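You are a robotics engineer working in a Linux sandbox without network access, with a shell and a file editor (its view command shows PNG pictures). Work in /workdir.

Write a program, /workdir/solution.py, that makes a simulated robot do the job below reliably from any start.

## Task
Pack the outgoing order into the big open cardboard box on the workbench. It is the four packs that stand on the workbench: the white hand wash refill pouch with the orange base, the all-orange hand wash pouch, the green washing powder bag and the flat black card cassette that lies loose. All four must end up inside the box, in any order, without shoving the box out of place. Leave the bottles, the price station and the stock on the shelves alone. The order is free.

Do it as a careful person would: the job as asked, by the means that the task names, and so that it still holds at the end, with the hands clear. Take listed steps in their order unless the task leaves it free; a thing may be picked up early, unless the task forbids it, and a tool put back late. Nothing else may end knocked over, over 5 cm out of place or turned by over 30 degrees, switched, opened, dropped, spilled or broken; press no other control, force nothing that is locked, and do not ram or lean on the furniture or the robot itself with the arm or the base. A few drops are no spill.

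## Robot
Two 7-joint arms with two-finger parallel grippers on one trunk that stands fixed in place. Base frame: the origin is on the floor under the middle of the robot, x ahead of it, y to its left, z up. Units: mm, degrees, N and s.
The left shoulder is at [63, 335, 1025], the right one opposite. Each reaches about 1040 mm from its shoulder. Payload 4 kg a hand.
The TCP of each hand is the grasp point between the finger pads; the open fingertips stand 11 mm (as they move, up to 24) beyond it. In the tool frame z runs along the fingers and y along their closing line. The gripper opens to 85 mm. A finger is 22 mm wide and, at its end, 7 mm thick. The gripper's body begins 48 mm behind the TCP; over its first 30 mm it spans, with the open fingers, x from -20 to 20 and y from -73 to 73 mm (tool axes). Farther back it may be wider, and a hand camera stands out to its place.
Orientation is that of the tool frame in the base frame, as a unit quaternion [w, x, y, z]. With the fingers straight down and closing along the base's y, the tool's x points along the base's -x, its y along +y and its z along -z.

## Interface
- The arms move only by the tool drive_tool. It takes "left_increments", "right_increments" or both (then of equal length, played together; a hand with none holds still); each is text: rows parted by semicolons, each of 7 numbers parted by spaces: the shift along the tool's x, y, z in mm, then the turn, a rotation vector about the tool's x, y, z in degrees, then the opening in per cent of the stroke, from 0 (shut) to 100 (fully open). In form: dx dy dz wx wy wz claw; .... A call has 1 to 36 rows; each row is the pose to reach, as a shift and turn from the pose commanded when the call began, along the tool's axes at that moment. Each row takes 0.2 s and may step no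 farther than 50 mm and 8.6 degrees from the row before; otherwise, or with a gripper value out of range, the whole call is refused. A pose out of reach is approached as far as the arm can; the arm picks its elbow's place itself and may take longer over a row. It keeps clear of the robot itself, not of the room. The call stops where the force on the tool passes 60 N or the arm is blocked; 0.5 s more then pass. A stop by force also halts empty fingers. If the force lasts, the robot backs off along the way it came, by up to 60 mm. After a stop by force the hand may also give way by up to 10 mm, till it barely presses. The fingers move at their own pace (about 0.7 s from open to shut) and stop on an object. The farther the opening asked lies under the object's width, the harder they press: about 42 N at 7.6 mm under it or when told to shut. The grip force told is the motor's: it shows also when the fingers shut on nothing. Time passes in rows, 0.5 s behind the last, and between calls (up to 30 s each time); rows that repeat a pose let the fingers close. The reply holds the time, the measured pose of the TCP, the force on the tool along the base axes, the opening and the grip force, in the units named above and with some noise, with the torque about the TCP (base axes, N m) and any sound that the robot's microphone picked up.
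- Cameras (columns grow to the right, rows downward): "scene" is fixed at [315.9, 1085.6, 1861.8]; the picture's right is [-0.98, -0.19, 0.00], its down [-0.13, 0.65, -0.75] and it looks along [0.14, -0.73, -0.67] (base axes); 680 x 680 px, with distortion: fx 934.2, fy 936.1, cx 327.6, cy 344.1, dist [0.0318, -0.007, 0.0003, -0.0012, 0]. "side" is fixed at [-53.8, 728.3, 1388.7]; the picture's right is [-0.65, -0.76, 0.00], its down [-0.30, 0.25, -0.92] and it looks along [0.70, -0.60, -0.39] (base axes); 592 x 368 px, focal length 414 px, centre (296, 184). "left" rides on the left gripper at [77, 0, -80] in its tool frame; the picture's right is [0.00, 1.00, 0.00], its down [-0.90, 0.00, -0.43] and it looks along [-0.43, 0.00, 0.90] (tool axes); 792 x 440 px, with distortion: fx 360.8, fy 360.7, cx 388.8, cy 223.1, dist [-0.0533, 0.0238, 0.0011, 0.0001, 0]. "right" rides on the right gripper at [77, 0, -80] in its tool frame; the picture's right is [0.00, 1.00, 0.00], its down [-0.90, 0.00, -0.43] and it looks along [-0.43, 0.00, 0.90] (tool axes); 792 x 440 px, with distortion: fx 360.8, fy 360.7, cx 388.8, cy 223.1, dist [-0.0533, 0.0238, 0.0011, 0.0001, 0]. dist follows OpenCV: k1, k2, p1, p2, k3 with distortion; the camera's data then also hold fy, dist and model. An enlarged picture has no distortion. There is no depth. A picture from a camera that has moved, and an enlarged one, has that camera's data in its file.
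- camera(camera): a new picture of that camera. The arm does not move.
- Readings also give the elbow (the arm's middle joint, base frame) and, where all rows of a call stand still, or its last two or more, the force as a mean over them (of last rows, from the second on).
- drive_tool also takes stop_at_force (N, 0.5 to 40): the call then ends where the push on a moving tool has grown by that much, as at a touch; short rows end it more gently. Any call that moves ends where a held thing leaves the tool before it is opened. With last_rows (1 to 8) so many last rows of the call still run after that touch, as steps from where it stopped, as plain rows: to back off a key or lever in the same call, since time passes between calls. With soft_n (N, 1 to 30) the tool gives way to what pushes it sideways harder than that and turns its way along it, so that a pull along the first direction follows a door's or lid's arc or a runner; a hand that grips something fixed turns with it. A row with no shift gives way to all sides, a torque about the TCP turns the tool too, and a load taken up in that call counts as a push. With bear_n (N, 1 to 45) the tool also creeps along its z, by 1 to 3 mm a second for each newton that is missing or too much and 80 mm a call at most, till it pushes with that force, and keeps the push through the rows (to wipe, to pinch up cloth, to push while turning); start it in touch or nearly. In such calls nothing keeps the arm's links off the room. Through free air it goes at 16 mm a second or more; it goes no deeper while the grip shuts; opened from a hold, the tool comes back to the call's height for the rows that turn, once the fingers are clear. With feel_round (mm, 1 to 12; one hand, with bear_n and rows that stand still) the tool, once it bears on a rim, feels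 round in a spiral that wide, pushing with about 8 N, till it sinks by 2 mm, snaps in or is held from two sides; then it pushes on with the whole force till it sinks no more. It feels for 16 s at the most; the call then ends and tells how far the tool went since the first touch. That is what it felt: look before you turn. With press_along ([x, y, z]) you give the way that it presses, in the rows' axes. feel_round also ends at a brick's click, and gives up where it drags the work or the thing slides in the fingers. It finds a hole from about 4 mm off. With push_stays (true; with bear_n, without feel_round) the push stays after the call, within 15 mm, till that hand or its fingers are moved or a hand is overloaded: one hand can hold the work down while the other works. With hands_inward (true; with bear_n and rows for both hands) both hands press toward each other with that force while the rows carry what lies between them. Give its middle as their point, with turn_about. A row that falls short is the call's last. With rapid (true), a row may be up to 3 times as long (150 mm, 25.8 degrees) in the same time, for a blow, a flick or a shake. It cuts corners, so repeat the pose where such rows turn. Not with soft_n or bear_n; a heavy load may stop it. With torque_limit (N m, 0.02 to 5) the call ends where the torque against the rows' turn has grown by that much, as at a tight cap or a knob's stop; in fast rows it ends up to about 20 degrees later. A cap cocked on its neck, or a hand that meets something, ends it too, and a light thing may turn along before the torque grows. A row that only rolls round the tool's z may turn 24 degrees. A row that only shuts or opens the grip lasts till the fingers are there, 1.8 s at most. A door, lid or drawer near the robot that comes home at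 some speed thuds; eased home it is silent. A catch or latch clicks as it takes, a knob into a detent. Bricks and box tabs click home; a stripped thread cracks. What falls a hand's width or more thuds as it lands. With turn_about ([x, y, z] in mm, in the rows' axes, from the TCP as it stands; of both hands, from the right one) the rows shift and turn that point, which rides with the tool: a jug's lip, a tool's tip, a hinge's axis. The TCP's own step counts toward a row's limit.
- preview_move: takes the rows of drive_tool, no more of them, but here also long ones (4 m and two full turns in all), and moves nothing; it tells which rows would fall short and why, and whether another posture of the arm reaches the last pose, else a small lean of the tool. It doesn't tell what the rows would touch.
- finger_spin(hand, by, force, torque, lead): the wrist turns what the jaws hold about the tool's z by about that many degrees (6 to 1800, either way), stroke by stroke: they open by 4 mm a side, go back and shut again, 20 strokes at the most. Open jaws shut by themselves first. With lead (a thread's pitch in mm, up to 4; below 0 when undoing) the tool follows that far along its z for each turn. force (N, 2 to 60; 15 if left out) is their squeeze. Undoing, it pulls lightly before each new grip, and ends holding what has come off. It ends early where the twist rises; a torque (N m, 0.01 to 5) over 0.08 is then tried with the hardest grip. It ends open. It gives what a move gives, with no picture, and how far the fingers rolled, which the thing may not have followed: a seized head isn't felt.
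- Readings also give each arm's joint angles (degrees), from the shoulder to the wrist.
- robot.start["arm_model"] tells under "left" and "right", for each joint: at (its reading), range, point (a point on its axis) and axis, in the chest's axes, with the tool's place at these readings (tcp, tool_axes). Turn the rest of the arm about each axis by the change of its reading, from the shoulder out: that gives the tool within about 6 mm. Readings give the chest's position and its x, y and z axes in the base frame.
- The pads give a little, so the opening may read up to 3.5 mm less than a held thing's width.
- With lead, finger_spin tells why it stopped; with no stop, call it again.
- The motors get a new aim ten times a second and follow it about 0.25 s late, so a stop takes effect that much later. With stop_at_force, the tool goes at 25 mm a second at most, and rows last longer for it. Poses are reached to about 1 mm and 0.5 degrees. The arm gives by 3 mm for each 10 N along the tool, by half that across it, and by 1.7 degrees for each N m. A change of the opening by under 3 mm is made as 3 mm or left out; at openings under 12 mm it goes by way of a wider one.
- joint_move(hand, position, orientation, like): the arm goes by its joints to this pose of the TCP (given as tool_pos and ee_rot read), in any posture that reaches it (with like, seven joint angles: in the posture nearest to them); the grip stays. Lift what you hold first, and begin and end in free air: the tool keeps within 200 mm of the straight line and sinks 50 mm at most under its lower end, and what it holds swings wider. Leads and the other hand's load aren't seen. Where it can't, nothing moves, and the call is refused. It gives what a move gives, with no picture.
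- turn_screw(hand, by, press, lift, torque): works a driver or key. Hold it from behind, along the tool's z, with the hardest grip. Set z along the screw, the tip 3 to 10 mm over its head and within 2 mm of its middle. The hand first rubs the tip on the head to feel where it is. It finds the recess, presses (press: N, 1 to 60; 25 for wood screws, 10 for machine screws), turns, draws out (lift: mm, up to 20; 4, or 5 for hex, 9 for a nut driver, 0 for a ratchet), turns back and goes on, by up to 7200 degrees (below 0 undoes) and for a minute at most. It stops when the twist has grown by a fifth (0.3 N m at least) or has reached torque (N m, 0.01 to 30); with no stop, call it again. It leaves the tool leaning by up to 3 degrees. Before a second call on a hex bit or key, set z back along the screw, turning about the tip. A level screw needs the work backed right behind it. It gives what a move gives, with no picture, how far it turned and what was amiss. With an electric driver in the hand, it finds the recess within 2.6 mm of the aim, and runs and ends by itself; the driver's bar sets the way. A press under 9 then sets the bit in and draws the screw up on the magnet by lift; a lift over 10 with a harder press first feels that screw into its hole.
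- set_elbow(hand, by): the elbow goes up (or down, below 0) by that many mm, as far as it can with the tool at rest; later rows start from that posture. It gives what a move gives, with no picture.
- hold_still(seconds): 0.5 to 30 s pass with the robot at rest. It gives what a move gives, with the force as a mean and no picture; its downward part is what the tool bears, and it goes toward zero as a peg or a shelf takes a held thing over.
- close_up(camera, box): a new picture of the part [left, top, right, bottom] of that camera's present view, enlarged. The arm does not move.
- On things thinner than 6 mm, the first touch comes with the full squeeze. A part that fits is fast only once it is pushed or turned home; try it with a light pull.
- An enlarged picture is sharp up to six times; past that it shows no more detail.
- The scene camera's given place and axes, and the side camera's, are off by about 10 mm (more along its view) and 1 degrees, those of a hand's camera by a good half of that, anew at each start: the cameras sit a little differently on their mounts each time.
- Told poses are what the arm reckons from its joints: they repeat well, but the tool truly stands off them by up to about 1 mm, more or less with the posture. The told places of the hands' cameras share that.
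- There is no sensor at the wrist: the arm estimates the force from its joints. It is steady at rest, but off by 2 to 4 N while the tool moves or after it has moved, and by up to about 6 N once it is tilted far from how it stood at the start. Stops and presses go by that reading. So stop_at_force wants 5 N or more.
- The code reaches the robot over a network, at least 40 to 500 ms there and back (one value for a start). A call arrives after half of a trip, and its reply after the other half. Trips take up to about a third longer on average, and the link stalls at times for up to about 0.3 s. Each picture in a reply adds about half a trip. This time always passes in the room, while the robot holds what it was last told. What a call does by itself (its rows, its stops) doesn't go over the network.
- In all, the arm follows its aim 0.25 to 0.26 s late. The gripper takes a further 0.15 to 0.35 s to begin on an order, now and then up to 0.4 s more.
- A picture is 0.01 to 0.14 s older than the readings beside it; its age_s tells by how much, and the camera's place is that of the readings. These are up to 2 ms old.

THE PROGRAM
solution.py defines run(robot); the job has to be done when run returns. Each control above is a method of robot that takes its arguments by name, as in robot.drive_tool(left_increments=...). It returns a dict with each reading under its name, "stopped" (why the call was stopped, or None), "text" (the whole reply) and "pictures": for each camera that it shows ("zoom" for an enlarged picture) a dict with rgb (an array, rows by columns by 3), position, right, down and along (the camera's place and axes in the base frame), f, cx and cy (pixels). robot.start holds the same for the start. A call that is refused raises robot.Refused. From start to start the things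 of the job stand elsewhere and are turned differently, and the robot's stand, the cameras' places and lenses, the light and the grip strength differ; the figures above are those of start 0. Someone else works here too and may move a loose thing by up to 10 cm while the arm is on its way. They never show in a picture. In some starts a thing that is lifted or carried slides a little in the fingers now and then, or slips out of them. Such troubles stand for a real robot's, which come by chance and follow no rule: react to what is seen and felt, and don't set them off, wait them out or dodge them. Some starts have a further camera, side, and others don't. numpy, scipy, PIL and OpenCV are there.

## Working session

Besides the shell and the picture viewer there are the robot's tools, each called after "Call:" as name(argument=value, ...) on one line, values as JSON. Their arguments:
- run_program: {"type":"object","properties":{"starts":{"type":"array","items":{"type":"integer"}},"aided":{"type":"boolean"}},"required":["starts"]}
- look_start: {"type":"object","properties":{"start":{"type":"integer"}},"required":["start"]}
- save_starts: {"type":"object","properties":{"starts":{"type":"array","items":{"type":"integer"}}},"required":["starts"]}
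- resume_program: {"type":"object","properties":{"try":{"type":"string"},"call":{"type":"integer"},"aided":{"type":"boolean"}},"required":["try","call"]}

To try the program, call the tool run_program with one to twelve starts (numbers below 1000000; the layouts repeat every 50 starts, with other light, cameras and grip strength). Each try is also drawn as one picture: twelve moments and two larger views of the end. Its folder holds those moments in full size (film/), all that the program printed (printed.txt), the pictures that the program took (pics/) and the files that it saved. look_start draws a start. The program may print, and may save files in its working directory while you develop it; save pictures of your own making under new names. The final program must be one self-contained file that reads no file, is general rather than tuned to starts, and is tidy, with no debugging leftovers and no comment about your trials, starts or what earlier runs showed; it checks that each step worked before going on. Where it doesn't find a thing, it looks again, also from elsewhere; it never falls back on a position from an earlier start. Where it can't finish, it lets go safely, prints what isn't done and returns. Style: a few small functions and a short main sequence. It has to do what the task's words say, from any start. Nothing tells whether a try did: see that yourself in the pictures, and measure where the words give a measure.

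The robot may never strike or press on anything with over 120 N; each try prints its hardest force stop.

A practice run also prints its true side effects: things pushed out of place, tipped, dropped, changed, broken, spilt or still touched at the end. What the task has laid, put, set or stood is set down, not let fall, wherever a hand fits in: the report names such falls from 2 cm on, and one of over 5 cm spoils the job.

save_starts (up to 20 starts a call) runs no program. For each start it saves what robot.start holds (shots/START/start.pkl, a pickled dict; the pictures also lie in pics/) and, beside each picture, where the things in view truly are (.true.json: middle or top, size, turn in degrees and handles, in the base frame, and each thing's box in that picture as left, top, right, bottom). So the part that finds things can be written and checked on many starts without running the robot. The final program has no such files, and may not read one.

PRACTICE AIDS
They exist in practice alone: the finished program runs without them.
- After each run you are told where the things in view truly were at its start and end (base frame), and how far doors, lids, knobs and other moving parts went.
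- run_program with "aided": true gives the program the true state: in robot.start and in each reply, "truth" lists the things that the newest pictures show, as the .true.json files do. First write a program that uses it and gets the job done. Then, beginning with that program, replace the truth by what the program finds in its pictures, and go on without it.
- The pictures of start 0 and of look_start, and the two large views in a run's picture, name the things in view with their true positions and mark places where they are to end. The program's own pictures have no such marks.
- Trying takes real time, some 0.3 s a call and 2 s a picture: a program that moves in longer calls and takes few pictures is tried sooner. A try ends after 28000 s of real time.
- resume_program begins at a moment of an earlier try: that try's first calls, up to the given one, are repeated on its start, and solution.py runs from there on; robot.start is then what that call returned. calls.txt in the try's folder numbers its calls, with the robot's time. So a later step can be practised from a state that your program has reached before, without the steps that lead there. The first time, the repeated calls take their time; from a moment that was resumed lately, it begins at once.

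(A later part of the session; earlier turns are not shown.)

Call:
run_program(starts=[508,509,510,511,512,513,514], aided=true)

```text
start 508: the program ran to its end; ended at 399 s after 142 calls; force stops 0; side effects: none; picture: runs/110_start508/film.png
truly, at the start (base frame, mm): card cassette middle [442.0, 297.0, 775.0], turned 110.0 degrees; open cardboard box middle [869.0, 80.0, 880.0], turned -97.0 degrees; sandal hand wash pouch middle [482.0, -403.0, 872.0], turned 117.0 degrees; washing powder bag middle [646.0, 460.0, 870.0], turned -68.0 degrees; hand wash refill pouch middle [577.0, -217.0, 872.0], turned 58.0 degrees
truly, at the end (base frame, mm): card cassette middle [925.0, 69.0, 781.0], turned 159.0 degrees; open cardboard box middle [865.0, 83.0, 880.0], turned -96.0 degrees; sandal hand wash pouch middle [799.0, 61.0, 877.0]; washing powder bag middle [886.0, 200.0, 875.0]; hand wash refill pouch middle [817.0, -30.0, 877.0]
truly, parts that move: price station power key slides from 0 (shut) to 2 (open) mm: -0 at the start, -0 to -0 on the way, -0 at the end; left workbench drawer slides from 0 (shut) to 475 (open) mm: 0 at the start, 0 to 0 on the way, 0 at the end; middle workbench drawer slides from 0 (shut) to 475 (open) mm: 0 at the start, 0 to 0 on the way, 0 at the end; right workbench drawer slides from 0 (shut) to 475 (open) mm: 0 at the start, 0 to 0 on the way, 0 at the end; price station lid turns from 0 (shut) to 92 (open) degrees: -0 at the start, -0 to -0 on the way, -0 at the end; price station print key slides from 0 (shut) to 2 (open) mm: -0 at the start, -0 to -0 on the way, -0 at the end

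start 509: the program ran to its end; ended at 387 s after 150 calls; force stops 0; side effects: none; picture: runs/110_start509/film.png
truly, at the start (base frame, mm): card cassette middle [444.0, 230.0, 775.0], turned 91.0 degrees; open cardboard box middle [841.0, 26.0, 880.0], turned -163.0 degrees; sandal hand wash pouch middle [549.0, -535.0, 872.0], turned 150.0 degrees; washing powder bag middle [733.0, 340.0, 870.0], turned 170.0 degrees; hand wash refill pouch middle [693.0, -318.0, 872.0], turned -70.0 degrees
truly, at the end (base frame, mm): card cassette middle [923.0, 19.0, 781.0], turned 168.0 degrees; open cardboard box middle [841.0, 26.0, 880.0], turned -163.0 degrees; sandal hand wash pouch middle [827.0, 99.0, 878.0]; washing powder bag middle [758.0, -35.0, 875.0]; hand wash refill pouch middle [722.0, 63.0, 877.0]
truly, parts that move: price station power key slides from 0 (shut) to 2 (open) mm: -0 at the start, -0 to -0 on the way, -0 at the end; price station lid turns from 0 (shut) to 92 (open) degrees: -0 at the start, -0 to -0 on the way, -0 at the end; price station print key slides from 0 (shut) to 2 (open) mm: -0 at the start, -0 to -0 on the way, -0 at the end

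start 510: the program ran to its end; ended at 360 s after 142 calls; force stops 0; side effects: none; picture: runs/110_start510/film.png
truly, at the start (base frame, mm): card cassette middle [548.0, 404.0, 775.0], turned 56.0 degrees; open cardboard box middle [637.0, -50.0, 880.0], turned 47.0 degrees; sandal hand wash pouch middle [519.0, -548.0, 872.0], turned 53.0 degrees; washing powder bag middle [849.0, 420.0, 870.0], turned -89.0 degrees; hand wash refill pouch middle [820.0, -414.0, 872.0], turned 103.0 degrees
truly, at the end (base frame, mm): card cassette middle [754.0, -20.0, 781.0], turned 19.0 degrees; open cardboard box middle [638.0, -50.0, 880.0], turned 47.0 degrees; sandal hand wash pouch middle [528.0, -59.0, 878.0]; washing powder bag middle [621.0, 58.0, 875.0]; hand wash refill pouch middle [626.0, -142.0, 877.0]
truly, parts that move: left workbench drawer slides from 0 (shut) to 475 (open) mm: 0 at the start, 0 to 0 on the way, 0 at the end; middle workbench drawer slides from 0 (shut) to 475 (open) mm: 0 at the start, 0 to 0 on the way, 0 at the end; price station power key slides from 0 (shut) to 2 (open) mm: -0 at the start, -0 to -0 on the way, -0 at the end; price station lid turns from 0 (shut) to 92 (open) degrees: -0 at the start, -0 to -0 on the way, -0 at the end; price station print key slides from 0 (shut) to 2 (open) mm: -0 at the start, -0 to -0 on the way, -0 at the end; right workbench drawer slides from 0 (shut) to 475 (open) mm: 0 at the start, 0 to 0 on the way, 0 at the end

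start 511: the program ran to its end; ended at 394 s after 142 calls; force stops 0; side effects: none; picture: runs/110_start511/film.png
truly, at the start (base frame, mm): card cassette middle [495.0, 254.0, 775.0], turned -106.0 degrees; open cardboard box middle [790.0, -15.0, 880.0], turned -11.0 degrees; sandal hand wash pouch middle [563.0, -397.0, 872.0], turned 158.0 degrees; washing powder bag middle [712.0, 386.0, 870.0], turned 76.0 degrees; hand wash refill pouch middle [782.0, -390.0, 872.0], turned -116.0 degrees
truly, at the end (base frame, mm): card cassette middle [873.0, 2.0, 781.0], turned -12.0 degrees; open cardboard box middle [791.0, -15.0, 880.0], turned -11.0 degrees; sandal hand wash pouch middle [766.0, -70.0, 878.0]; washing powder bag middle [711.0, 51.0, 875.0]; hand wash refill pouch middle [652.0, -41.0, 877.0]
truly, parts that move: price station power key slides from 0 (shut) to 2 (open) mm: -0 at the start, -0 to -0 on the way, -0 at the end; price station lid turns from 0 (shut) to 92 (open) degrees: -0 at the start, -0 to -0 on the way, -0 at the end; price station print key slides from 0 (shut) to 2 (open) mm: -0 at the start, -0 to -0 on the way, -0 at the end

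start 512: the program ran to its end; ended at 356 s after 141 calls; force stops 0; side effects: none; picture: runs/110_start512/film.png
truly, at the start (base frame, mm): card cassette middle [518.0, 485.0, 775.0], turned -58.0 degrees; open cardboard box middle [616.0, 9.0, 880.0], turned -90.0 degrees; sandal hand wash pouch middle [539.0, -466.0, 872.0], turned 65.0 degrees; washing powder bag middle [672.0, 420.0, 870.0], turned -93.0 degrees; hand wash refill pouch middle [762.0, -338.0, 872.0], turned -85.0 degrees
truly, at the end (base frame, mm): card cassette middle [677.0, 61.0, 781.0], turned 65.0 degrees; open cardboard box middle [616.0, 9.0, 880.0], turned -90.0 degrees; sandal hand wash pouch middle [548.0, -59.0, 877.0]; washing powder bag middle [571.0, 122.0, 875.0]; hand wash refill pouch middle [648.0, -86.0, 877.0]
truly, parts that move: price station power key slides from 0 (shut) to 2 (open) mm: -0 at the start, -0 to -0 on the way, -0 at the end; price station lid turns from 0 (shut) to 92 (open) degrees: -0 at the start, -0 to -0 on the way, -0 at the end; left workbench drawer slides from 0 (shut) to 475 (open) mm: 0 at the start, 0 to 0 on the way, 0 at the end; middle workbench drawer slides from 0 (shut) to 475 (open) mm: 0 at the start, 0 to 0 on the way, 0 at the end; price station print key slides from 0 (shut) to 2 (open) mm: -0 at the start, -0 to -0 on the way, -0 at the end; right workbench drawer slides from 0 (shut) to 475 (open) mm: 0 at the start, 0 to 0 on the way, 0 at the end

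start 513: the program ran to its end; ended at 340 s after 141 calls; force stops 0; side effects: none; picture: runs/110_start513/film.png
truly, at the start (base frame, mm): card cassette middle [485.0, 456.0, 775.0], turned 177.0 degrees; open cardboard box middle [587.0, 94.0, 880.0], turned 22.0 degrees; sandal hand wash pouch middle [629.0, -208.0, 872.0], turned -173.0 degrees; washing powder bag middle [668.0, 438.0, 870.0], turned -124.0 degrees; hand wash refill pouch middle [509.0, -402.0, 872.0], turned 120.0 degrees
truly, at the end (base frame, mm): card cassette middle [671.0, 132.0, 781.0], turned 144.0 degrees; open cardboard box middle [587.0, 94.0, 880.0], turned 22.0 degrees; sandal hand wash pouch middle [627.0, 43.0, 878.0]; washing powder bag middle [512.0, 123.0, 875.0]; hand wash refill pouch middle [498.0, -16.0, 877.0]
truly, parts that move: price station power key slides from 0 (shut) to 2 (open) mm: -0 at the start, -0 to -0 on the way, -0 at the end; price station lid turns from 0 (shut) to 92 (open) degrees: -0 at the start, -0 to -0 on the way, -0 at the end; price station print key slides from 0 (shut) to 2 (open) mm: -0 at the start, -0 to -0 on the way, -0 at the end

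start 514: the program ran to its end; ended at 356 s after 143 calls; force stops 0; side effects: none; picture: runs/110_start514/film.png
truly, at the start (base frame, mm): card cassette middle [412.0, 218.0, 775.0], turned 90.0 degrees; open cardboard box middle [724.0, 135.0, 880.0], turned -85.0 degrees; sandal hand wash pouch middle [445.0, -346.0, 872.0], turned 44.0 degrees; washing powder bag middle [818.0, 470.0, 870.0], turned -93.0 degrees; hand wash refill pouch middle [619.0, -245.0, 872.0], turned 24.0 degrees
truly, at the end (base frame, mm): card cassette middle [775.0, 185.0, 781.0], turned -122.0 degrees; open cardboard box middle [725.0, 135.0, 880.0], turned -85.0 degrees; sandal hand wash pouch middle [670.0, 50.0, 877.0]; washing powder bag middle [650.0, 248.0, 875.0]; hand wash refill pouch middle [755.0, 24.0, 877.0]
truly, parts that move: price station power key slides from 0 (shut) to 2 (open) mm: -0 at the start, -0 to -0 on the way, -0 at the end; price station lid turns from 0 (shut) to 92 (open) degrees: -0 at the start, -0 to -0 on the way, -0 at the end; left workbench drawer slides from 0 (shut) to 475 (open) mm: 0 at the start, 0 to 0 on the way, 0 at the end; price station print key slides from 0 (shut) to 2 (open) mm: -0 at the start, -0 to -0 on the way, -0 at the end; right workbench drawer slides from 0 (shut) to 475 (open) mm: 0 at the start, 0 to 0 on the way, 0 at the end
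```

```bash
cd /workdir/dev; python sm.py 110
```

```text
110_start508 T P8.2/26s C1.8 c1.8 c1.3 ✓ P7.6/16s W1.0 w0.6!v17[-7.0, -3.0, -2.0] ✓ P7.8/11s O1.2 o0.9!v22[-8.0, 0.0, -2.0] ✓ P7.1/6s G1.3 g1.1 ✓ sw38 c:1.7/1,1.7/2,1.7/2,1.7/2 w:0.5/10,0.5/15,0.4/10 o:0.6/1,0.7/40 g:0.9/4
110_start509 T P9.8/26s C1.8 c1.7 c1.3 ✓ box0.9[5.0, -8.0, 0.0] P7.9/17s W0.9 w0.7!v17[-6.0, -7.0, 3.0] ✓ P7.9/13s O1.4 o0.7!v22[-10.0, -0.0, -2.0] ✓ P6.4/5s G1.2 g1.0 ✓ box0.9[5.0, -8.0, 0.0] box0.9[4.0, -7.0, 0.0] sw31 c:1.8/2,1.7/2,1.7/2,1.8/2 w:0.3/0,0.3/53,0.3/4,0.3/12,0.4/4 o:0.5/12,0.6/1 g:0.8/3
110_start510 T C1.8 c1.8 c1.7 ✓ W0.8 w0.6 ✓ O1.2 o1.1 ✓ G1.1 g1.5 ✓ sw13 c:1.8/1,1.8/1,1.8/1,1.8/1 w:0.6/2,0.7/4,0.8/3 o:0.8/4,0.7/1 g:0.6/8
110_start511 T C1.8 c1.8 c1.6 ✓ W0.8 w0.7 ✓ O1.3 o0.9 ✓ G1.5 g1.1 ✓ sw28 c:1.6/2,1.8/1,1.8/1,1.6/2 w:0.4/4,0.3/9,0.5/14 o:0.6/5,0.7/1 g:1.0/5
110_start512 T C1.8 c1.8 c1.3 ✓ W0.9 w0.9 ✓ O1.2 o0.8 ✓ G1.4 g1.1 ✓ sw46 c:1.8/0,1.7/1,1.7/2,1.8/0 w:0.5/7,0.5/7,0.6/8 o:0.6/15,0.5/13 g:0.6/3
110_start513 T C1.8 c1.6 c1.2 ✓ O1.4 o0.6 ✓ W1.0 w0.7!v22[-5.0, -1.0, -6.0] ✓ G1.4 g1.2!v27[-9.0, 1.0, -0.0] ✓ sw34 c:1.8/0,1.8/1,1.8/1,1.7/1 o:0.7/7,0.7/7,0.7/5 w:0.8/6,0.8/6 g:0.8/2
110_start514 T C1.8 c1.7 c1.5 ✓ W0.8 w0.8 ✓ O1.1 o0.9!v22[-8.0, 0.0, -3.0] ✓ G1.3 g1.4 ✓ sw28 c:1.8/2,1.8/2,1.8/2,1.8/2 w:0.8/4,0.8/5,0.7/3 o:0.6/7,0.6/13 g:0.8/4
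```

Call:
run_program(starts=[518,519,520,521,523,526,527], aided=true)

```text
start 518: the program ran to its end; ended at 381 s after 141 calls; force stops 0; side effects: none; picture: runs/111_start518/film.png
truly, at the start (base frame, mm): card cassette middle [586.0, 405.0, 775.0], turned 87.0 degrees; open cardboard box middle [852.0, 48.0, 880.0], turned 145.0 degrees; sandal hand wash pouch middle [488.0, -154.0, 872.0], turned -94.0 degrees; washing powder bag middle [804.0, 363.0, 870.0], turned -5.0 degrees; hand wash refill pouch middle [672.0, -381.0, 872.0], turned -10.0 degrees
truly, at the end (base frame, mm): card cassette middle [907.0, -5.0, 781.0], turned -26.0 degrees; open cardboard box middle [852.0, 48.0, 880.0], turned 145.0 degrees; sandal hand wash pouch middle [786.0, 14.0, 878.0]; washing powder bag middle [801.0, 129.0, 875.0]; hand wash refill pouch middle [720.0, 72.0, 877.0]
truly, parts that move: price station power key slides from 0 (shut) to 2 (open) mm: -0 at the start, -0 to -0 on the way, -0 at the end; price station lid turns from 0 (shut) to 92 (open) degrees: -0 at the start, -0 to -0 on the way, -0 at the end; price station print key slides from 0 (shut) to 2 (open) mm: -0 at the start, -0 to -0 on the way, -0 at the end

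start 519: the program ran to its end; ended at 759 s after 313 calls; force stops 0; side effects: none; picture: runs/111_start519/film.png
truly, at the start (base frame, mm): card cassette middle [474.0, 541.0, 775.0], turned -29.0 degrees; open cardboard box middle [600.0, 23.0, 880.0], turned -117.0 degrees; sandal hand wash pouch middle [483.0, -433.0, 872.0], turned 97.0 degrees; washing powder bag middle [809.0, 429.0, 870.0], turned 171.0 degrees; hand wash refill pouch middle [676.0, -381.0, 872.0], turned 128.0 degrees
truly, at the end (base frame, mm): card cassette middle [700.0, 93.0, 781.0], turned 7.0 degrees; open cardboard box middle [600.0, 23.0, 880.0], turned -117.0 degrees; sandal hand wash pouch middle [504.0, -45.0, 878.0]; washing powder bag middle [573.0, 71.0, 875.0]; hand wash refill pouch middle [654.0, -39.0, 877.0]
truly, parts that move: price station power key slides from 0 (shut) to 2 (open) mm: -0 at the start, -0 to -0 on the way, -0 at the end; price station lid turns from 0 (shut) to 92 (open) degrees: -0 at the start, -0 to -0 on the way, -0 at the end; left workbench drawer slides from 0 (shut) to 475 (open) mm: 0 at the start, 0 to 0 on the way, 0 at the end; middle workbench drawer slides from 0 (shut) to 475 (open) mm: 0 at the start, 0 to 0 on the way, 0 at the end; price station print key slides from 0 (shut) to 2 (open) mm: -0 at the start, -0 to -0 on the way, -0 at the end; right workbench drawer slides from 0 (shut) to 475 (open) mm: 0 at the start, 0 to 0 on the way, 0 at the end

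start 520: the program ran to its end; ended at 370 s after 142 calls; force stops 0; side effects: none; picture: runs/111_start520/film.png
truly, at the start (base frame, mm): card cassette middle [786.0, 282.0, 775.0], turned 179.0 degrees; open cardboard box middle [653.0, -109.0, 880.0], turned 81.0 degrees; sandal hand wash pouch middle [763.0, -459.0, 872.0], turned 77.0 degrees; washing powder bag middle [735.0, 421.0, 870.0], turned 160.0 degrees; hand wash refill pouch middle [583.0, -519.0, 872.0], turned 0.0 degrees
truly, at the end (base frame, mm): card cassette middle [724.0, -45.0, 781.0], turned 172.0 degrees; open cardboard box middle [653.0, -109.0, 880.0], turned 81.0 degrees; sandal hand wash pouch middle [700.0, -219.0, 877.0]; washing powder bag middle [589.0, -74.0, 875.0]; hand wash refill pouch middle [597.0, -208.0, 877.0]
truly, parts that move: left workbench drawer slides from 0 (shut) to 475 (open) mm: 0 at the start, 0 to 0 on the way, 0 at the end; middle workbench drawer slides from 0 (shut) to 475 (open) mm: 0 at the start, 0 to 0 on the way, 0 at the end; price station power key slides from 0 (shut) to 2 (open) mm: -0 at the start, -0 to -0 on the way, -0 at the end; price station lid turns from 0 (shut) to 92 (open) degrees: -0 at the start, -0 to -0 on the way, -0 at the end; price station print key slides from 0 (shut) to 2 (open) mm: -0 at the start, -0 to -0 on the way, -0 at the end; right workbench drawer slides from 0 (shut) to 475 (open) mm: 0 at the start, 0 to 0 on the way, 0 at the end

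start 521: the program ran to its end; ended at 327 s after 142 calls; force stops 0; side effects: none; picture: runs/111_start521/film.png
truly, at the start (base frame, mm): card cassette middle [611.0, 439.0, 775.0], turned -172.0 degrees; open cardboard box middle [588.0, -89.0, 880.0], turned -69.0 degrees; sandal hand wash pouch middle [563.0, -567.0, 872.0], turned -26.0 degrees; washing powder bag middle [759.0, 318.0, 870.0], turned -161.0 degrees; hand wash refill pouch middle [751.0, -479.0, 872.0], turned -89.0 degrees
truly, at the end (base frame, mm): card cassette middle [646.0, -53.0, 781.0], turned 132.0 degrees; open cardboard box middle [588.0, -89.0, 880.0], turned -69.0 degrees; sandal hand wash pouch middle [566.0, -147.0, 878.0]; washing powder bag middle [505.0, -12.0, 875.0]; hand wash refill pouch middle [661.0, -208.0, 877.0]
truly, parts that move: price station power key slides from 0 (shut) to 2 (open) mm: -0 at the start, -0 to -0 on the way, -0 at the end; price station lid turns from 0 (shut) to 92 (open) degrees: -0 at the start, -0 to -0 on the way, -0 at the end; price station print key slides from 0 (shut) to 2 (open) mm: -0 at the start, -0 to -0 on the way, -0 at the end

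start 523: the program ran to its end; ended at 394 s after 147 calls; force stops 0; side effects: none; picture: runs/111_start523/film.png
truly, at the start (base frame, mm): card cassette middle [553.0, 405.0, 775.0], turned 54.0 degrees; open cardboard box middle [582.0, 11.0, 880.0], turned -102.0 degrees; sandal hand wash pouch middle [498.0, -567.0, 872.0], turned -122.0 degrees; washing powder bag middle [823.0, 412.0, 870.0], turned -85.0 degrees; hand wash refill pouch middle [693.0, -346.0, 872.0], turned -167.0 degrees
truly, at the end (base frame, mm): card cassette middle [661.0, 102.0, 781.0], turned 25.0 degrees; open cardboard box middle [582.0, 11.0, 880.0], turned -102.0 degrees; sandal hand wash pouch middle [528.0, 88.0, 877.0]; washing powder bag middle [510.0, -69.0, 875.0]; hand wash refill pouch middle [617.0, -25.0, 877.0]
truly, parts that move: price station power key slides from 0 (shut) to 2 (open) mm: -0 at the start, -0 to -0 on the way, -0 at the end; price station lid turns from 0 (shut) to 92 (open) degrees: -0 at the start, -0 to -0 on the way, -0 at the end; price station print key slides from 0 (shut) to 2 (open) mm: -0 at the start, -0 to -0 on the way, -0 at the end

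start 526: the program ran to its end; ended at 344 s after 141 calls; force stops 0; side effects: none; picture: runs/111_start526/film.png
truly, at the start (base frame, mm): card cassette middle [585.0, 461.0, 775.0], turned -132.0 degrees; open cardboard box middle [667.0, 114.0, 880.0], turned -71.0 degrees; sandal hand wash pouch middle [569.0, -265.0, 872.0], turned 121.0 degrees; washing powder bag middle [790.0, 498.0, 870.0], turned 27.0 degrees; hand wash refill pouch middle [809.0, -279.0, 872.0], turned -70.0 degrees
truly, at the end (base frame, mm): card cassette middle [616.0, 210.0, 781.0], turned -129.0 degrees; open cardboard box middle [657.0, 103.0, 880.0], turned -75.0 degrees; sandal hand wash pouch middle [589.0, 96.0, 877.0]; washing powder bag middle [705.0, 136.0, 875.0]; hand wash refill pouch middle [678.0, 17.0, 876.0]
truly, parts that move: price station power key slides from 0 (shut) to 2 (open) mm: -0 at the start, -0 to -0 on the way, -0 at the end; price station lid turns from 0 (shut) to 92 (open) degrees: -0 at the start, -0 to -0 on the way, -0 at the end; price station print key slides from 0 (shut) to 2 (open) mm: -0 at the start, -0 to -0 on the way, -0 at the end

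start 527: the program ran to its end; ended at 387 s after 161 calls; force stops 0; side effects: none; picture: runs/111_start527/film.png
truly, at the start (base frame, mm): card cassette middle [492.0, 262.0, 775.0], turned 141.0 degrees; open cardboard box middle [578.0, -22.0, 880.0], turned 165.0 degrees; sandal hand wash pouch middle [528.0, -563.0, 872.0], turned 164.0 degrees; washing powder bag middle [773.0, 486.0, 870.0], turned 145.0 degrees; hand wash refill pouch middle [777.0, -367.0, 872.0], turned -4.0 degrees
truly, at the end (base frame, mm): card cassette middle [623.0, 21.0, 781.0], turned -178.0 degrees; open cardboard box middle [578.0, -22.0, 880.0], turned 165.0 degrees; sandal hand wash pouch middle [482.0, -43.0, 878.0]; washing powder bag middle [663.0, -96.0, 875.0]; hand wash refill pouch middle [495.0, 57.0, 877.0]
truly, parts that move: price station power key slides from 0 (shut) to 2 (open) mm: -0 at the start, -0 to -0 on the way, -0 at the end; price station lid turns from 0 (shut) to 92 (open) degrees: -0 at the start, -0 to -0 on the way, -0 at the end; price station print key slides from 0 (shut) to 2 (open) mm: -0 at the start, -0 to -0 on the way, -0 at the end
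```

```bash
cd /workdir/dev; python sm.py 111; grep -v travel ../runs/111_start519/log.txt | cut -c1-200 | grep -E "PLAN|TAKE|CARRY|LET_GO|STOP|TOUR|loc" | head -120
```

```text
111_start518 T P7.4/32s C1.8 c1.8 c1.6 ✓ P6.6/18s W0.8 w0.5 ✓ P6.3/11s O1.3 o0.9 ✓ P4.9/3s G1.1 g1.0 ✓ sw35 c:1.7/2,1.8/2,1.6/1,1.5/1 w:0.6/2,0.4/31,0.5/10 o:0.6/1,0.7/2 g:1.0/3
111_start519 T C1.8 c1.8 c1.4 STOP@carryt=93(slip) CARRY cassette✗ T C1.8 c1.8 c1.5 STOP@carryt=176(slip) CARRY cassette✗ T C1.8 c1.8 c1.4 STOP@carryt=254(slip) CARRY cassette✗ T S:orange0.49[-1.0, -1.0, -2.0] C1.8 c1.8 c1.6 STOP@carryt=331(slip) CARRY cassette✗ T C1.8 c1.8 c1.4 STOP@carryt=416(slip) CARRY cassette✗ T S:orange0.33[2.0, 1.0, -1.0] C1.8 c1.8 c1.3 ✓ W0.9 w0.7 ✓ O1.1 o0.9 ✓ G1.1 g1.3 ✓ sw18 c:1.7/1,1.8/1,1.8/1,1.4/1 w:0.9/1,0.9/1,0.9/1 o:0.6/19,0.7/4 g:0.6/5
111_start520 T S:white0.46[2.0, 0.0, -3.0] C1.8 c1.8 c1.4 ✓ O1.1 o1.0 ✓ W0.7 w0.7!v22[-6.0, -8.0, 1.0] ✓ G1.4 g1.2 ✓ sw17 c:1.8/1,1.8/2,1.8/2,1.7/1 o:1.0/5,1.0/4,1.2/2 w:0.7/3,0.7/5 g:0.6/3
111_start521 T C1.8 c1.7 c1.2 ✓ W1.0 w0.9 ✓ O1.3 o0.8 ✓ G1.3 g1.0 ✓ sw23 c:1.7/3,1.7/2,1.8/2,1.7/3 w:0.5/8,0.5/5,0.6/6 o:0.6/5,0.7/5 g:0.9/5
111_start523 T C1.8 c1.8 c1.4 ✓ W0.8 w0.6!v17[-6.0, -2.0, -2.0] ✓ O1.3 o0.9 ✓ G1.3 g1.5 ✓ sw23 c:1.7/4,1.7/2,1.7/2,1.6/5 w:0.8/2,0.8/3,0.6/3 o:0.5/24,0.6/7 g:0.3/40,0.3/17
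111_start526 T C1.8 c1.7 c1.3 ✓ W0.9 w0.9!v17[-7.0, -2.0, -3.0] ✓ O1.2 o1.1 ✓ G1.3 g1.2 ✓ sw18 c:1.3/3,1.4/3,1.4/3,1.4/2 w:0.5/13,0.5/14,0.5/9 o:0.5/18,0.5/9 g:1.2/3
111_start527 T C1.8 c1.8 c0.1!v12[-79.0, -30.0, -1.0] TAKE cassette✗ C1.8 TAKE cassette✗ C1.8 c1.8 c1.4 ✓ W0.8 w0.7 ✓ O1.4 o0.9!v28[-7.0, 0.0, -3.0] ✓ G1.5 g1.3 ✓ sw13 c:1.8/1,1.7/1,1.6/1,1.6/1 w:0.8/3,0.7/2,0.7/2 o:0.7/15,0.8/15 g:0.8/4
TOUR
  loc v8 box n=10 [603.7  23.9  63.3] s=0.73 was None err [ 2.4 -2.9  0.3] z880
  loc v8 cassette n=10 [476.  541.5 -29.4] s=1.03 was None err [ 1.5  1.4 -0.4] z775
  loc v8 green n=10 [810.5 431.7 -10.2] s=0.88 was None err [ 1.   2.9 -1.2] z870
  loc v8 orange n=10 [ 680.3 -381.8  -52.6] s=0.55 was None err [ 79.2 187.8  30.4] z872
  loc v8 white n=10 [ 677.2 -377.8  -53.4] s=0.68 was None err [-1.9  2.9 -1.4] z872
  loc v8 orange n=10 [ 483.1 -436.2   95.5] s=0.53 was None err [-3.2  0.2 -1.5] z872
PLAN 2.3 3s ['cassette', 'white', 'orange', 'green'] [  1.  23.   6.  -3.   9.  -3. 104. -54.  30.  -0.  -4.  -9.  10.   2.]
  loc v10 cassette n=2 [475.5 541.8 -28.6] s=1.78 was [476.  541.5 -29.4] err [1.  1.4 0.4] z775
  loc v11 cassette n=1 [475.8 540.1 -29.3] s=1.77 was [475.5 541.8 -28.6] err [ 2.   0.1 -0.3] z775
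  loc v12 cassette n=1 [475.8 539.7 -29.4] s=1.37 was [475.8 540.1 -29.3] err [ 2.1 -0.2 -0.4] z775
TAKE cassette -> True
CARRY cassette -> False
TOUR
  loc v20 box n=8 [605.9  23.3  63.6] s=0.71 was [603.7  23.9  63.3] err [ 2.9 -5.2  0.6] z880
  loc v20 white n=8 [ 676.7 -377.5  -53. ] s=0.79 was [ 677.2 -377.8  -53.4] err [-2.4  2.6 -1. ] z872
  loc v20 orange n=8 [ 483.4 -436.2   93.5] s=0.57 was [ 483.1 -436.2   95.5] err [-3.2 -0.2 -3.5] z872
  loc v20 green n=8 [810.1 431.5  -9.2] s=0.88 was [810.5 431.7 -10.2] err [ 0.7  2.7 -0.2] z870
  loc v20 cassette n=8 [508.4 428.8 -20.8] s=1.13 was None err [0.1 0.9 1.2] z775
PLAN 2.0 1s ['cassette', 'white', 'orange', 'green'] [  4.  23.   6.  -7.  -8.  -1. 102. -51.  31.   0.  -6. -11.   6.   1.]
  loc v22 cassette n=2 [509.5 428.3 -22.7] s=1.77 was [508.4 428.8 -20.8] err [ 1.3  0.8 -0.7] z775
  loc v23 cassette n=1 [509.3 427.4 -22.2] s=1.80 was [509.5 428.3 -22.7] err [ 1.4 -0.1 -0.2] z775
  loc v24 cassette n=1 [509.5 427.3 -22.5] s=1.46 was [509.3 427.4 -22.2] err [ 1.7 -0.1 -0.5] z775
TAKE cassette -> True
CARRY cassette -> False
TOUR
  loc v32 box n=8 [606.   23.2  63.7] s=0.73 was [605.9  23.3  63.6] err [ 2.9 -5.3  0.7] z880
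  loc v32 white n=8 [ 676.7 -377.9  -53.5] s=0.70 was [ 677.2 -377.8  -53.4] err [-2.   2.4 -1.5] z872
  loc v32 orange n=8 [ 483.6 -434.4   94.9] s=0.59 was [ 483.1 -436.2   95.5] err [-1.5 -0.5 -2.1] z872
  loc v32 green n=8 [810.  431.5 -10. ] s=0.84 was [810.5 431.7 -10.2] err [ 0.5  2.6 -1. ] z870
  loc v32 cassette n=8 [515.8 433.2 -23.2] s=1.22 was None err [ 0.2  1.4 -0.2] z775
PLAN 2.0 1s ['cassette', 'white', 'orange', 'green'] [  6.  23.   1.  -5.   1.  -2. 103. -51.  28.  -0.  -5. -13.  17.   0.]
  loc v34 cassette n=2 [516.6 432.4 -23.3] s=1.78 was [515.8 433.2 -23.2] err [ 1.3  1.  -0.3] z775
  loc v35 cassette n=1 [516.3 431.3 -23.1] s=1.80 was [516.6 432.4 -23.3] err [ 1.5 -0.1 -0.1] z775
  loc v36 cassette n=1 [516.6 431.  -23.5] s=1.44 was [516.3 431.3 -23.1] err [ 1.8 -0.2 -0.5] z775
TAKE cassette -> True
CARRY cassette -> False
TOUR
  loc v44 box n=8 [604.2  23.7  63.2] s=0.76 was [606.   23.2  63.7] err [ 2.6 -3.4  0.2] z880
  loc v44 white n=8 [ 677.  -378.3  -54.4] s=0.74 was [ 677.2 -377.8  -53.4] err [-1.6  2.3 -2.4] z872
  loc v44 orange n=8 [ 484.3 -434.2   95.1] s=0.49 was [ 483.1 -436.2   95.5] err [-1.3 -1.2 -1.9] z872
  loc v44 green n=8 [810.2 431.1 -10.3] s=0.84 was [810.5 431.7 -10.2] err [ 0.8  2.3 -1.3] z870
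  loc v44 cassette n=8 [511.5 431.3 -22.3] s=0.97 was None err [-1.   1.   0.7] z775
PLAN 2.0 1s ['cassette', 'white', 'orange', 'green'] [ 16.  23.   2. -11.   5.  -1. 100. -46.  27.  -0.  -5. -14.  24.   3.]
  loc v46 cassette n=2 [513.9 429.9 -23. ] s=1.79 was [511.5 431.3 -22.3] err [1.8 0.7 0. ] z775
  loc v47 cassette n=1 [513.9 429.  -22.9] s=1.80 was [513.9 429.9 -23. ] err [ 2.1 -0.2  0.1] z775
  loc v48 cassette n=1 [514.1 428.8 -22.9] s=1.55 was [513.9 429.  -22.9] err [ 2.4 -0.3  0.1] z775
TAKE cassette -> True
CARRY cassette -> False
TOUR
  loc v56 box n=8 [603.9  24.   63.3] s=0.77 was [604.2  23.7  63.2] err [ 2.7 -3.   0.3] z880
  loc v56 white n=8 [ 676.1 -377.   -53.4] s=0.71 was [ 677.2 -377.8  -53.4] err [-3.2  2.5 -1.4] z872
  loc v56 orange n=8 [ 483.3 -433.3   95.1] s=0.61 was [ 483.1 -436.2   95.5] err [-0.4 -0.3 -1.9] z872
  loc v56 green n=8 [810.1 431.4 -10.1] s=0.95 was [810.5 431.7 -10.2] err [ 0.7  2.6 -1.1] z870
  loc v56 cassette n=8 [507.  430.3 -20. ] s=1.18 was None err [0.8 0.6 1. ] z775
PLAN 2.0 1s ['cassette', 'white', 'orange', 'green'] [ 13.  24.   2. -12.   1.   5. 100. -45.  27.  -0.  -3.  -7.   1.  -3.]
  loc v58 cassette n=2 [507.5 430.  -21.4] s=1.80 was [507.  430.3 -20. ] err [ 1.4  0.6 -0.4] z775
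  loc v59 cassette n=1 [507.4 428.9 -21.4] s=1.80 was [507.5 430.  -21.4] err [ 1.7 -0.6 -0.4] z775
  loc v60 cassette n=1 [507.5 428.8 -21.3] s=1.35 was [507.4 428.9 -21.4] err [ 1.8 -0.6 -0.3] z775
TAKE cassette -> True
CARRY cassette -> False
TOUR
  loc v68 box n=8 [604.5  23.6  63.5] s=0.71 was [603.9  24.   63.3] err [ 2.6 -3.7  0.5] z880
  loc v68 white n=8 [ 677.8 -379.2  -54.3] s=0.76 was [ 677.2 -377.8  -53.4] err [-0.4  2.5 -2.3] z872
  loc v68 orange n=8 [ 482.1 -431.4   96.1] s=0.33 was [ 483.1 -436.2   95.5] err [ 1.7  0.7 -0.9] z872
  loc v68 green n=8 [810.1 430.9 -10.2] s=0.83 was [810.5 431.7 -10.2] err [ 0.7  2.1 -1.2] z870
  loc v68 cassette n=8 [496.2 435.3 -25.4] s=1.24 was None err [0.  0.4 0.6] z775
PLAN 2.0 1s ['cassette', 'white', 'orange', 'green'] [ 23.  18.   4. -13.  -2.   7.  99. -45.  28.  -0.  -5.  -6.   6.  -5.]
  loc v70 cassette n=2 [497.6 435.1 -25.4] s=1.78 was [496.2 435.3 -25.4] err [1.4 0.7 0.6] z775
  loc v71 cassette n=1 [497.3 433.9 -25.8] s=1.78 was [497.6 435.1 -25.4] err [ 1.7 -0.4  0.2] z775
  loc v72 cassette n=1 [497.6 433.7 -25.9] s=1.30 was [497.3 433.9 -25.8] err [ 2.  -0.5  0.1] z775
TAKE cassette -> True
    lower t=519 l [689.6  91.6 798.1   6.9  19.   -0.2] err=[ 0.6 -0.5 17.1] F=[-0.1  0.6 -1.3] w=74.0 j=[ 27  53   3  74  12  37 -41] sw=-1 ext=10:10 uvz=[ 10   0 -16] box=[600.0, 23.0]-117.0 STOP ro
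    lower t=520 l [689.1  91.3 796.9   6.8  19.2   0. ] err=[ 0.1 -0.8 15.9] F=[-0.6 -0.1  0.8] w=74.0 j=[ 27  53   3  75  12  37 -41] sw=-2 ext=11:11 uvz=[ 11   0 -16] box=[600.0, 23.0]-117.0 STOP ro
LET_GO cassette -> None
CARRY cassette -> True
  loc v74 box n=2 [603.7  22.2  63.3] s=0.96 was [604.5  23.6  63.5] err [ 1.  -3.6  0.3] z880
  loc v74 cassette IN n=2 [701.3  92.8   7.6] s=1.70 was [701.5  93.6   6.7] err [ 1.3 -0.4  0.6] z781
PLAN 2.0 0s ['white', 'orange', 'green'] [ -1.  16.   3.  -3.   5.   3. -53. -67.  10.   2.  16.  -2.  13.   0.]
  loc v76 white n=2 [ 679.  -381.3  -54.8] s=0.89 was [ 677.2 -377.8  -53.4] err [ 2.   2.3 -2.8] z872
  loc v77 white n=1 [ 680.9 -382.9  -55.4] s=0.71 was [ 679.  -381.3  -54.8] err [ 4.4  2.9 -3.4] z872
TAKE white -> True
    lower t=580 r [639.5 -53.4 958.8  36.3  18.3  -3. ] err=[ 0.8  0.7 19.8] F=[ 1.8  2.6 -1.3] w=2.5 j=[ 16  38 -18  74  14  52   2] sw=-12 ext=-72:76 uvz=[  7   0 -81] box=[600.0, 23.0]-117.0 STOP r
    lower t=582 r [638.7 -53.4 957.   36.4  18.5  -3.1] err=[-0.   0.7 18. ] F=[1.1 2.3 2. ] w=2.5 j=[ 15  38 -18  74  14  51   2] sw=-12 ext=-73:76 uvz=[  8   0 -81] box=[600.0, 23.0]-117.0 STOP row 
LET_GO white -> None
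CARRY white -> True
  loc v79 box n=2 [602.9  25.6  63.2] s=0.94 was [603.7  22.2  63.3] err [ 3.6 -1.4  0.2] z880
  loc v79 white IN n=2 [653.  -38.1  43.9] s=0.88 was [641.6 -53.9  36.3] err [-0.1  1.4  nan] z877
  loc v79 cassette IN n=2 [699.4  92.6   7.1] s=1.77 was [701.3  92.8   7.6] err [-0.6 -0.3  0.1] z781
PLAN 2.0 0s ['orange', 'green'] [  -3.    5.    1.   -1.    4.   -0. -107.   37.  -16.   -3.  -12.   -4.    1.    5.]
  loc v81 orange n=2 [ 483.1 -433.4   94.9] s=1.13 was [ 483.1 -436.2   95.5] err [-0.4 -0.  -2.1] z872
  loc v82 orange n=1 [ 482.5 -435.2   94.5] s=0.90 was [ 483.1 -433.4   94.9] err [-2.1  0.6 -2.5] z872
TAKE orange -> True
    lower t=657 r [520.6 -51.4 948.5  15.8   2.7  -3.1] err=[-0.3 -0.2 11.6] F=[ 1.6  1.5 -4.7] w=2.0 j=[ 21  36 -22  77  18  69 -29] sw=-15 ext=-72:62 uvz=[ -7   1 -68] box=[600.0, 23.0]-117.0 STOP r
LET_GO orange -> None
CARRY orange -> True
  loc v84 box n=2 [602.2  25.1  63.3] s=0.94 was [602.9  25.6  63.2] err [ 2.9 -1.   0.3] z880
  loc v84 orange IN n=2 [486.5 -51.5  19.4] s=0.63 was [518.5 -53.7  15.6] err [-18.7  -0.3   nan] z878
  loc v84 white IN n=2 [652.8 -38.4  44. ] s=0.91 was [653.  -38.1  43.9] err [-0.4  1.2  nan] z877
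  loc v84 cassette IN n=2 [698.7  93.    7.4] s=1.79 was [699.4  92.6   7.1] err [-1.3  0.1  0.4] z781
PLAN 1.9 0s ['green'] [ -5.  17.  30.  -5.  69.   7.  23.  37. -55.  -2.  -0.  -3.  -2.  14.]
  loc v86 green n=2 [810.8 430.6  -9.5] s=1.12 was [810.5 431.7 -10.2] err [ 1.5  1.8 -0.5] z870
  loc v87 green n=1 [812.7 429.7  -9.2] s=1.31 was [810.8 430.6  -9.5] err [ 3.5  1.3 -0.2] z870
TAKE green -> True
    lower t=726 l [580.   63.6 963.5 -82.7  14.9  -0.2] err=[ 0.4  1.6 28.4] F=[-1.2 -0.7 -2.1] w=1.5 j=[  9  38 -21  72   0  64  58] sw=14 ext=-79:75 uvz=[ -3  -1 -88] box=[600.0, 23.0]-117.0 STOP ro
    lower t=727 l [580.5  62.5 962.8 -82.8  14.8  -0.3] err=[ 0.9  0.5 27.7] F=[-1.5  0.3  1.1] w=1.5 j=[  9  38 -21  72   0  64  58] sw=15 ext=-78:76 uvz=[ -4  -1 -88] box=[600.0, 23.0]-117.0 STOP ro
LET_GO green -> None
CARRY green -> True
  loc v89 box n=2 [603.5  22.   63.3] s=0.99 was [602.2  25.1  63.3] err [ 0.7 -3.6  0.3] z880
  loc v89 green IN n=2 [573.4  65.7  92.4] s=0.59 was [575.6  64.  -82.9] err [-5.3 -0.2  nan] z875
  loc v89 orange IN n=2 [504.  -49.4  14.3] s=0.68 was [486.5 -51.5  19.4] err [-1.1 -4.3  nan] z878
  loc v89 white IN n=2 [655.  -38.3  44.4] s=0.93 was [652.8 -38.4  44. ] err [ 1.2 -0.2  nan] z877
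  loc v89 cassette IN n=2 [701.4  92.8   6.4] s=1.40 was [698.7  93.    7.4] err [ 1.4 -0.4 -0.6] z781
```

```bash
cd /workdir/dev; grep -E "box=|TAKE|CARRY|PLAN|loc v[0-9]+ box" ../runs/111_start526/log.txt | sed -E 's/ j=\[[^]]*\]//; s/ err=\[[^]]*\]//' | cut -c1-200 | head -70
```

```text
  loc v8 box n=10 [669.8 118.5 -71.2] s=0.75 was None err [-3.4  4.1 -0.2] z880
PLAN 2.7 3s ['cassette', 'white', 'orange', 'green'] [  -7.   25.   -4.   10.    4.  -11. -116.   -8.   65.   -2.   -6.   -4.  -10.  -14.]
TAKE cassette -> True
    carry t=89 l [ 587.6  468.6 1061.4   47.5   15.4    5.9] F=[-0.8  0.7 -3. ] w=73.8 sw=0 ext=-11:-11 uvz=[-11   0  -7] box=[667.0, 114.0]-71.0 
    carry t=92 l [ 635.   224.6 1064.7   54.    16.8   12.9] F=[-0.5  1.6 -2.2] w=73.8 sw=0 ext=-11:-11 uvz=[-11   2  -8] box=[667.0, 114.0]-71.0 
    lower t=102 l [624.8 225.9 829.4  53.8  22.7   0.5] F=[-0.5 -0.5  0.4] w=73.8 sw=-3 ext=-10:-10 uvz=[-10   0  -9] box=[667.0, 114.0]-71.0 
    lower t=104 l [625.6 227.1 791.7  54.5  23.2  -0.3] F=[0.  0.7 1.5] w=73.8 sw=-5 ext=-10:-10 uvz=[-10   0 -10] box=[667.0, 114.0]-72.0 STOP row 8 (left hand): the force on the tool changed by as m
    lower t=106 l [625.  226.8 791.7  53.8  23.2  -0.2] F=[0.6 0.  0.7] w=73.8 sw=-5 ext=-11:-11 uvz=[-11   0 -10] box=[667.0, 114.0]-72.0 STOP row 4 (left hand): the force on the tool changed by as m
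    let_go t=107 l [625.1 226.9 791.7  53.8  22.7  -0.3] F=[0.6 0.5 1.1] w=85.0 sw=-4 ext=-11:-11 uvz=[-11   0 -11] box=[667.0, 114.0]-72.0 
    let_go t=110 l [ 634.5  223.2 1063.3   53.8   16.8   13.2] F=[-1.5 -0.7 -1.8] w=85.0 sw=-2 ext=-13:-13 uvz=[ -13    9 -282] box=[667.0, 114.0]-72.0 
CARRY cassette -> True
  loc v14 box n=2 [668.8 116.5 -71.5] s=0.93 was [669.8 118.5 -71.2] err [-1.8  2.5  0.5] z880
PLAN 1.6 0s ['white', 'orange', 'green'] [-17.  19.  14.  -4.  25.  13. 108. -19. -37.   0.  -2.  -1.  69.   5.]
TAKE white -> True
    carry t=156 r [ 769.8 -284.5 1216.   -72.    22.2   25.9] F=[-1.3  0.7 -7. ] w=1.8 sw=0 ext=-62:69 uvz=[  5   8 -69] box=[667.0, 114.0]-72.0 
    carry t=160 r [ 623.   -26.7 1212.4   -8.1   23.3    1.4] F=[ 0.7  1.2 -6.6] w=1.8 sw=-7 ext=-62:54 uvz=[ -2  -7 -73] box=[667.0, 114.0]-72.0 
    lower t=164 r [685.7   9.2 988.1  -8.   19.5  -1.1] F=[-0.8  2.5 -7.9] w=1.8 sw=-9 ext=-70:59 uvz=[-12  -4 -74] box=[657.0, 103.0]-75.0 
    lower t=166 r [685.5   8.8 952.8  -8.4  19.5  -1.6] F=[-1.9  1.6 -0.7] w=1.8 sw=-8 ext=-75:60 uvz=[-15  -2 -73] box=[657.0, 103.0]-75.0 STOP row 8 (right hand): the force on the tool changed by as
    let_go t=168 r [685.3   8.5 952.3  -8.7  19.6  -1.6] F=[-1.4  1.  -1.2] w=54.9 sw=-8 ext=-68:61 uvz=[-15   8 -74] box=[657.0, 103.0]-75.0 
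    let_go t=170 r [685.1   9.4 964.9  -8.1  19.2  -1.7] F=[ 0.2  1.6 -7.4] w=54.2 sw=-8 ext=-51:54 uvz=[ -1  23 -83] box=[657.0, 103.0]-75.0 
    let_go t=172 r [684.7   8.9 982.8  -8.1  19.4  -1.3] F=[ 0.4  2.7 -1.6] w=54.9 sw=-8 ext=-67:41 uvz=[  -9    7 -107] box=[657.0, 103.0]-75.0 
    let_go t=175 r [682.7   7.1 998.3  -8.1  19.4  -1.3] F=[-1.6  2.9  0. ] w=54.9 sw=-8 ext=-65:43 uvz=[  -6    9 -122] box=[657.0, 103.0]-75.0 
    let_go t=177 r [ 677.2    4.1 1013.5   -8.2   19.5   -0.8] F=[-0.4  1.7 -0.3] w=54.9 sw=-8 ext=-59:48 uvz=[  -1   13 -138] box=[657.0, 103.0]-75.0 
    let_go t=180 r [ 673.8    3.1 1027.5   -8.2   20.3   -0.6] F=[ 0.9  1.5 -0.4] w=54.9 sw=-8 ext=-55:51 uvz=[   2   14 -152] box=[657.0, 103.0]-75.0 
    let_go t=183 r [ 624.3  -26.6 1216.1   -8.3   23.     1.7] F=[-1.1  1.6  1.6] w=54.9 sw=-8 ext=-11:96 uvz=[  47   51 -340] box=[657.0, 103.0]-75.0 
CARRY white -> True
  loc v19 box n=2 [659.6 109.3 -75. ] s=1.00 was [668.8 116.5 -71.5] err [-5.5  4.1  0. ] z880
PLAN 2.2 0s ['orange', 'green'] [-28.  10.   2.   0.   1.   2.  14. -61. -65.  -5.   1.  -3.   5.  21.]
TAKE orange -> True
    carry t=229 r [ 568.5 -263.6 1208.1  -60.7   10.3    3.3] F=[ 0.   1.8 -6.9] w=1.8 sw=-0 ext=-63:68 uvz=[  2  -4 -65] box=[657.0, 103.0]-75.0 
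    carry t=233 r [ 596.7   65.  1211.5  -27.7   14.3   19.8] F=[-0.2  0.6 -7. ] w=1.8 sw=-7 ext=-67:65 uvz=[  3  10 -66] box=[657.0, 103.0]-75.0 
    lower t=236 r [603.5  80.4 987.1 -27.8   5.    0.8] F=[ 1.2  2.4 -6.9] w=1.8 sw=-10 ext=-74:70 uvz=[ -6   1 -68] box=[657.0, 103.0]-75.0 
    lower t=239 r [603.3  79.7 946.9 -27.8   4.9   0.8] F=[-0.4  4.  -2.7] w=1.8 sw=-9 ext=-78:64 uvz=[ -8   2 -68] box=[657.0, 103.0]-75.0 STOP row 9 (right hand): the force on the tool changed by as
    let_go t=241 r [603.6  80.  947.1 -27.8   5.    1. ] F=[0.4 2.6 0.5] w=55.3 sw=-9 ext=-85:49 uvz=[-20   6 -70] box=[657.0, 103.0]-75.0 
    let_go t=242 r [603.5  79.6 960.5 -27.7   5.    0.5] F=[ 0.   4.1 -0.1] w=55.3 sw=-9 ext=-88:47 uvz=[-20   8 -84] box=[657.0, 103.0]-75.0 
    let_go t=245 r [603.9  79.7 976.5 -27.7   4.8   0.5] F=[1.5 2.  1.6] w=55.3 sw=-9 ext=-87:47 uvz=[ -21    8 -100] box=[657.0, 103.0]-75.0 
    let_go t=248 r [604.   78.5 991.7 -28.2   5.    1.1] F=[1.  2.8 1.8] w=55.3 sw=-9 ext=-88:46 uvz=[ -21    8 -115] box=[657.0, 103.0]-75.0 
    let_go t=251 r [ 603.7   78.6 1005.4  -27.7    6.2    2.3] F=[-0.9  1.5  0.6] w=55.3 sw=-9 ext=-87:47 uvz=[ -21    9 -128] box=[657.0, 103.0]-75.0 
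    let_go t=253 r [ 603.    77.2 1021.8  -27.7    6.4    3.7] F=[-0.5  1.9 -0.1] w=55.3 sw=-8 ext=-87:46 uvz=[ -21   10 -145] box=[657.0, 103.0]-75.0 
    let_go t=257 r [ 594.6   66.9 1211.   -27.6   14.2   20. ] F=[1.2 0.1 0.7] w=55.3 sw=-8 ext=-85:49 uvz=[ -18   23 -334] box=[657.0, 103.0]-75.0 
CARRY orange -> True
  loc v24 box n=2 [659.6 109.2 -74.9] s=0.99 was [659.6 109.3 -75. ] err [-5.3  4.1  0.1] z880
PLAN 2.1 0s ['green'] [ -0.  18.  23.   1.  54.   8.  -4.  51. -57.  -1.   5.  -7.  29.   7.]
TAKE green -> True
    carry t=299 l [ 736.2  490.9 1214.7   27.3   25.5   -8. ] F=[-0.6 -0.9 -9.3] w=4.9 sw=2 ext=-75:78 uvz=[  2  -2 -69] box=[657.0, 103.0]-75.0 
    carry t=304 l [ 674.1  133.  1206.1  -74.8   20.7   10.7] F=[ 1.7 -0.1 -6.7] w=3.8 sw=17 ext=-67:86 uvz=[  0   8 -71] box=[657.0, 103.0]-75.0 
    lower t=308 l [706.9 124.2 984.3 -75.   17.4   4.7] F=[ 1.6 -0.4 -8.6] w=3.1 sw=15 ext=-77:90 uvz=[ -5   4 -71] box=[657.0, 103.0]-75.0 
    lower t=311 l [705.3 125.5 949.8 -74.8  17.3   4.5] F=[-0.7 -0.3 -3.6] w=1.8 sw=15 ext=-61:80 uvz=[ -2  -1 -74] box=[657.0, 103.0]-75.0 STOP row 9 (left hand): the force on the tool changed by as 
    lower t=312 l [705.  126.1 949.1 -74.8  16.8   4.4] F=[ 0.  -0.2 -2.1] w=1.8 sw=14 ext=-62:79 uvz=[ -3   1 -74] box=[657.0, 103.0]-75.0 STOP row 4 (left hand): the force on the tool changed by as 
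    let_go t=315 l [705.  126.1 947.5 -74.8  17.3   4.5] F=[ 0.3 -0.8  2.4] w=54.9 sw=15 ext=-86:71 uvz=[ -8   0 -72] box=[657.0, 103.0]-75.0 
    let_go t=316 l [705.4 124.8 962.2 -74.8  16.8   4.2] F=[-0.1  1.5  0.9] w=54.9 sw=15 ext=-87:69 uvz=[-10   0 -87] box=[657.0, 103.0]-75.0 
    let_go t=319 l [705.1 125.9 978.6 -74.8  17.2   4.5] F=[ 1.4  0.1 -0.2] w=54.9 sw=15 ext=-86:70 uvz=[  -9    1 -104] box=[657.0, 103.0]-75.0 
    let_go t=322 l [704.6 125.2 994.7 -74.8  17.5   4.8] F=[ 1.1  0.7 -0.4] w=54.9 sw=15 ext=-87:69 uvz=[ -10    2 -120] box=[657.0, 103.0]-75.0 
    let_go t=324 l [ 701.7  126.2 1009.5  -74.8   17.3    5.1] F=[ 1.3 -1.8  2. ] w=54.9 sw=15 ext=-85:71 uvz=[  -8    5 -134] box=[657.0, 103.0]-75.0 
    let_go t=327 l [ 699.4  127.  1024.5  -74.8   18.1    5.8] F=[-0.1 -1.3  1.6] w=54.9 sw=15 ext=-84:72 uvz=[  -7    8 -150] box=[657.0, 103.0]-75.0 
    let_go t=330 l [ 675.   134.1 1209.4  -74.9   21.4   10.1] F=[ 1.8 -1.3  0.2] w=54.9 sw=17 ext=-71:86 uvz=[   6   29 -334] box=[657.0, 103.0]-75.0 
CARRY green -> True
  loc v29 box n=2 [658.2 108.7 -74.6] s=0.95 was [659.6 109.2 -74.9] err [-5.2  2.7  0.4] z880
```

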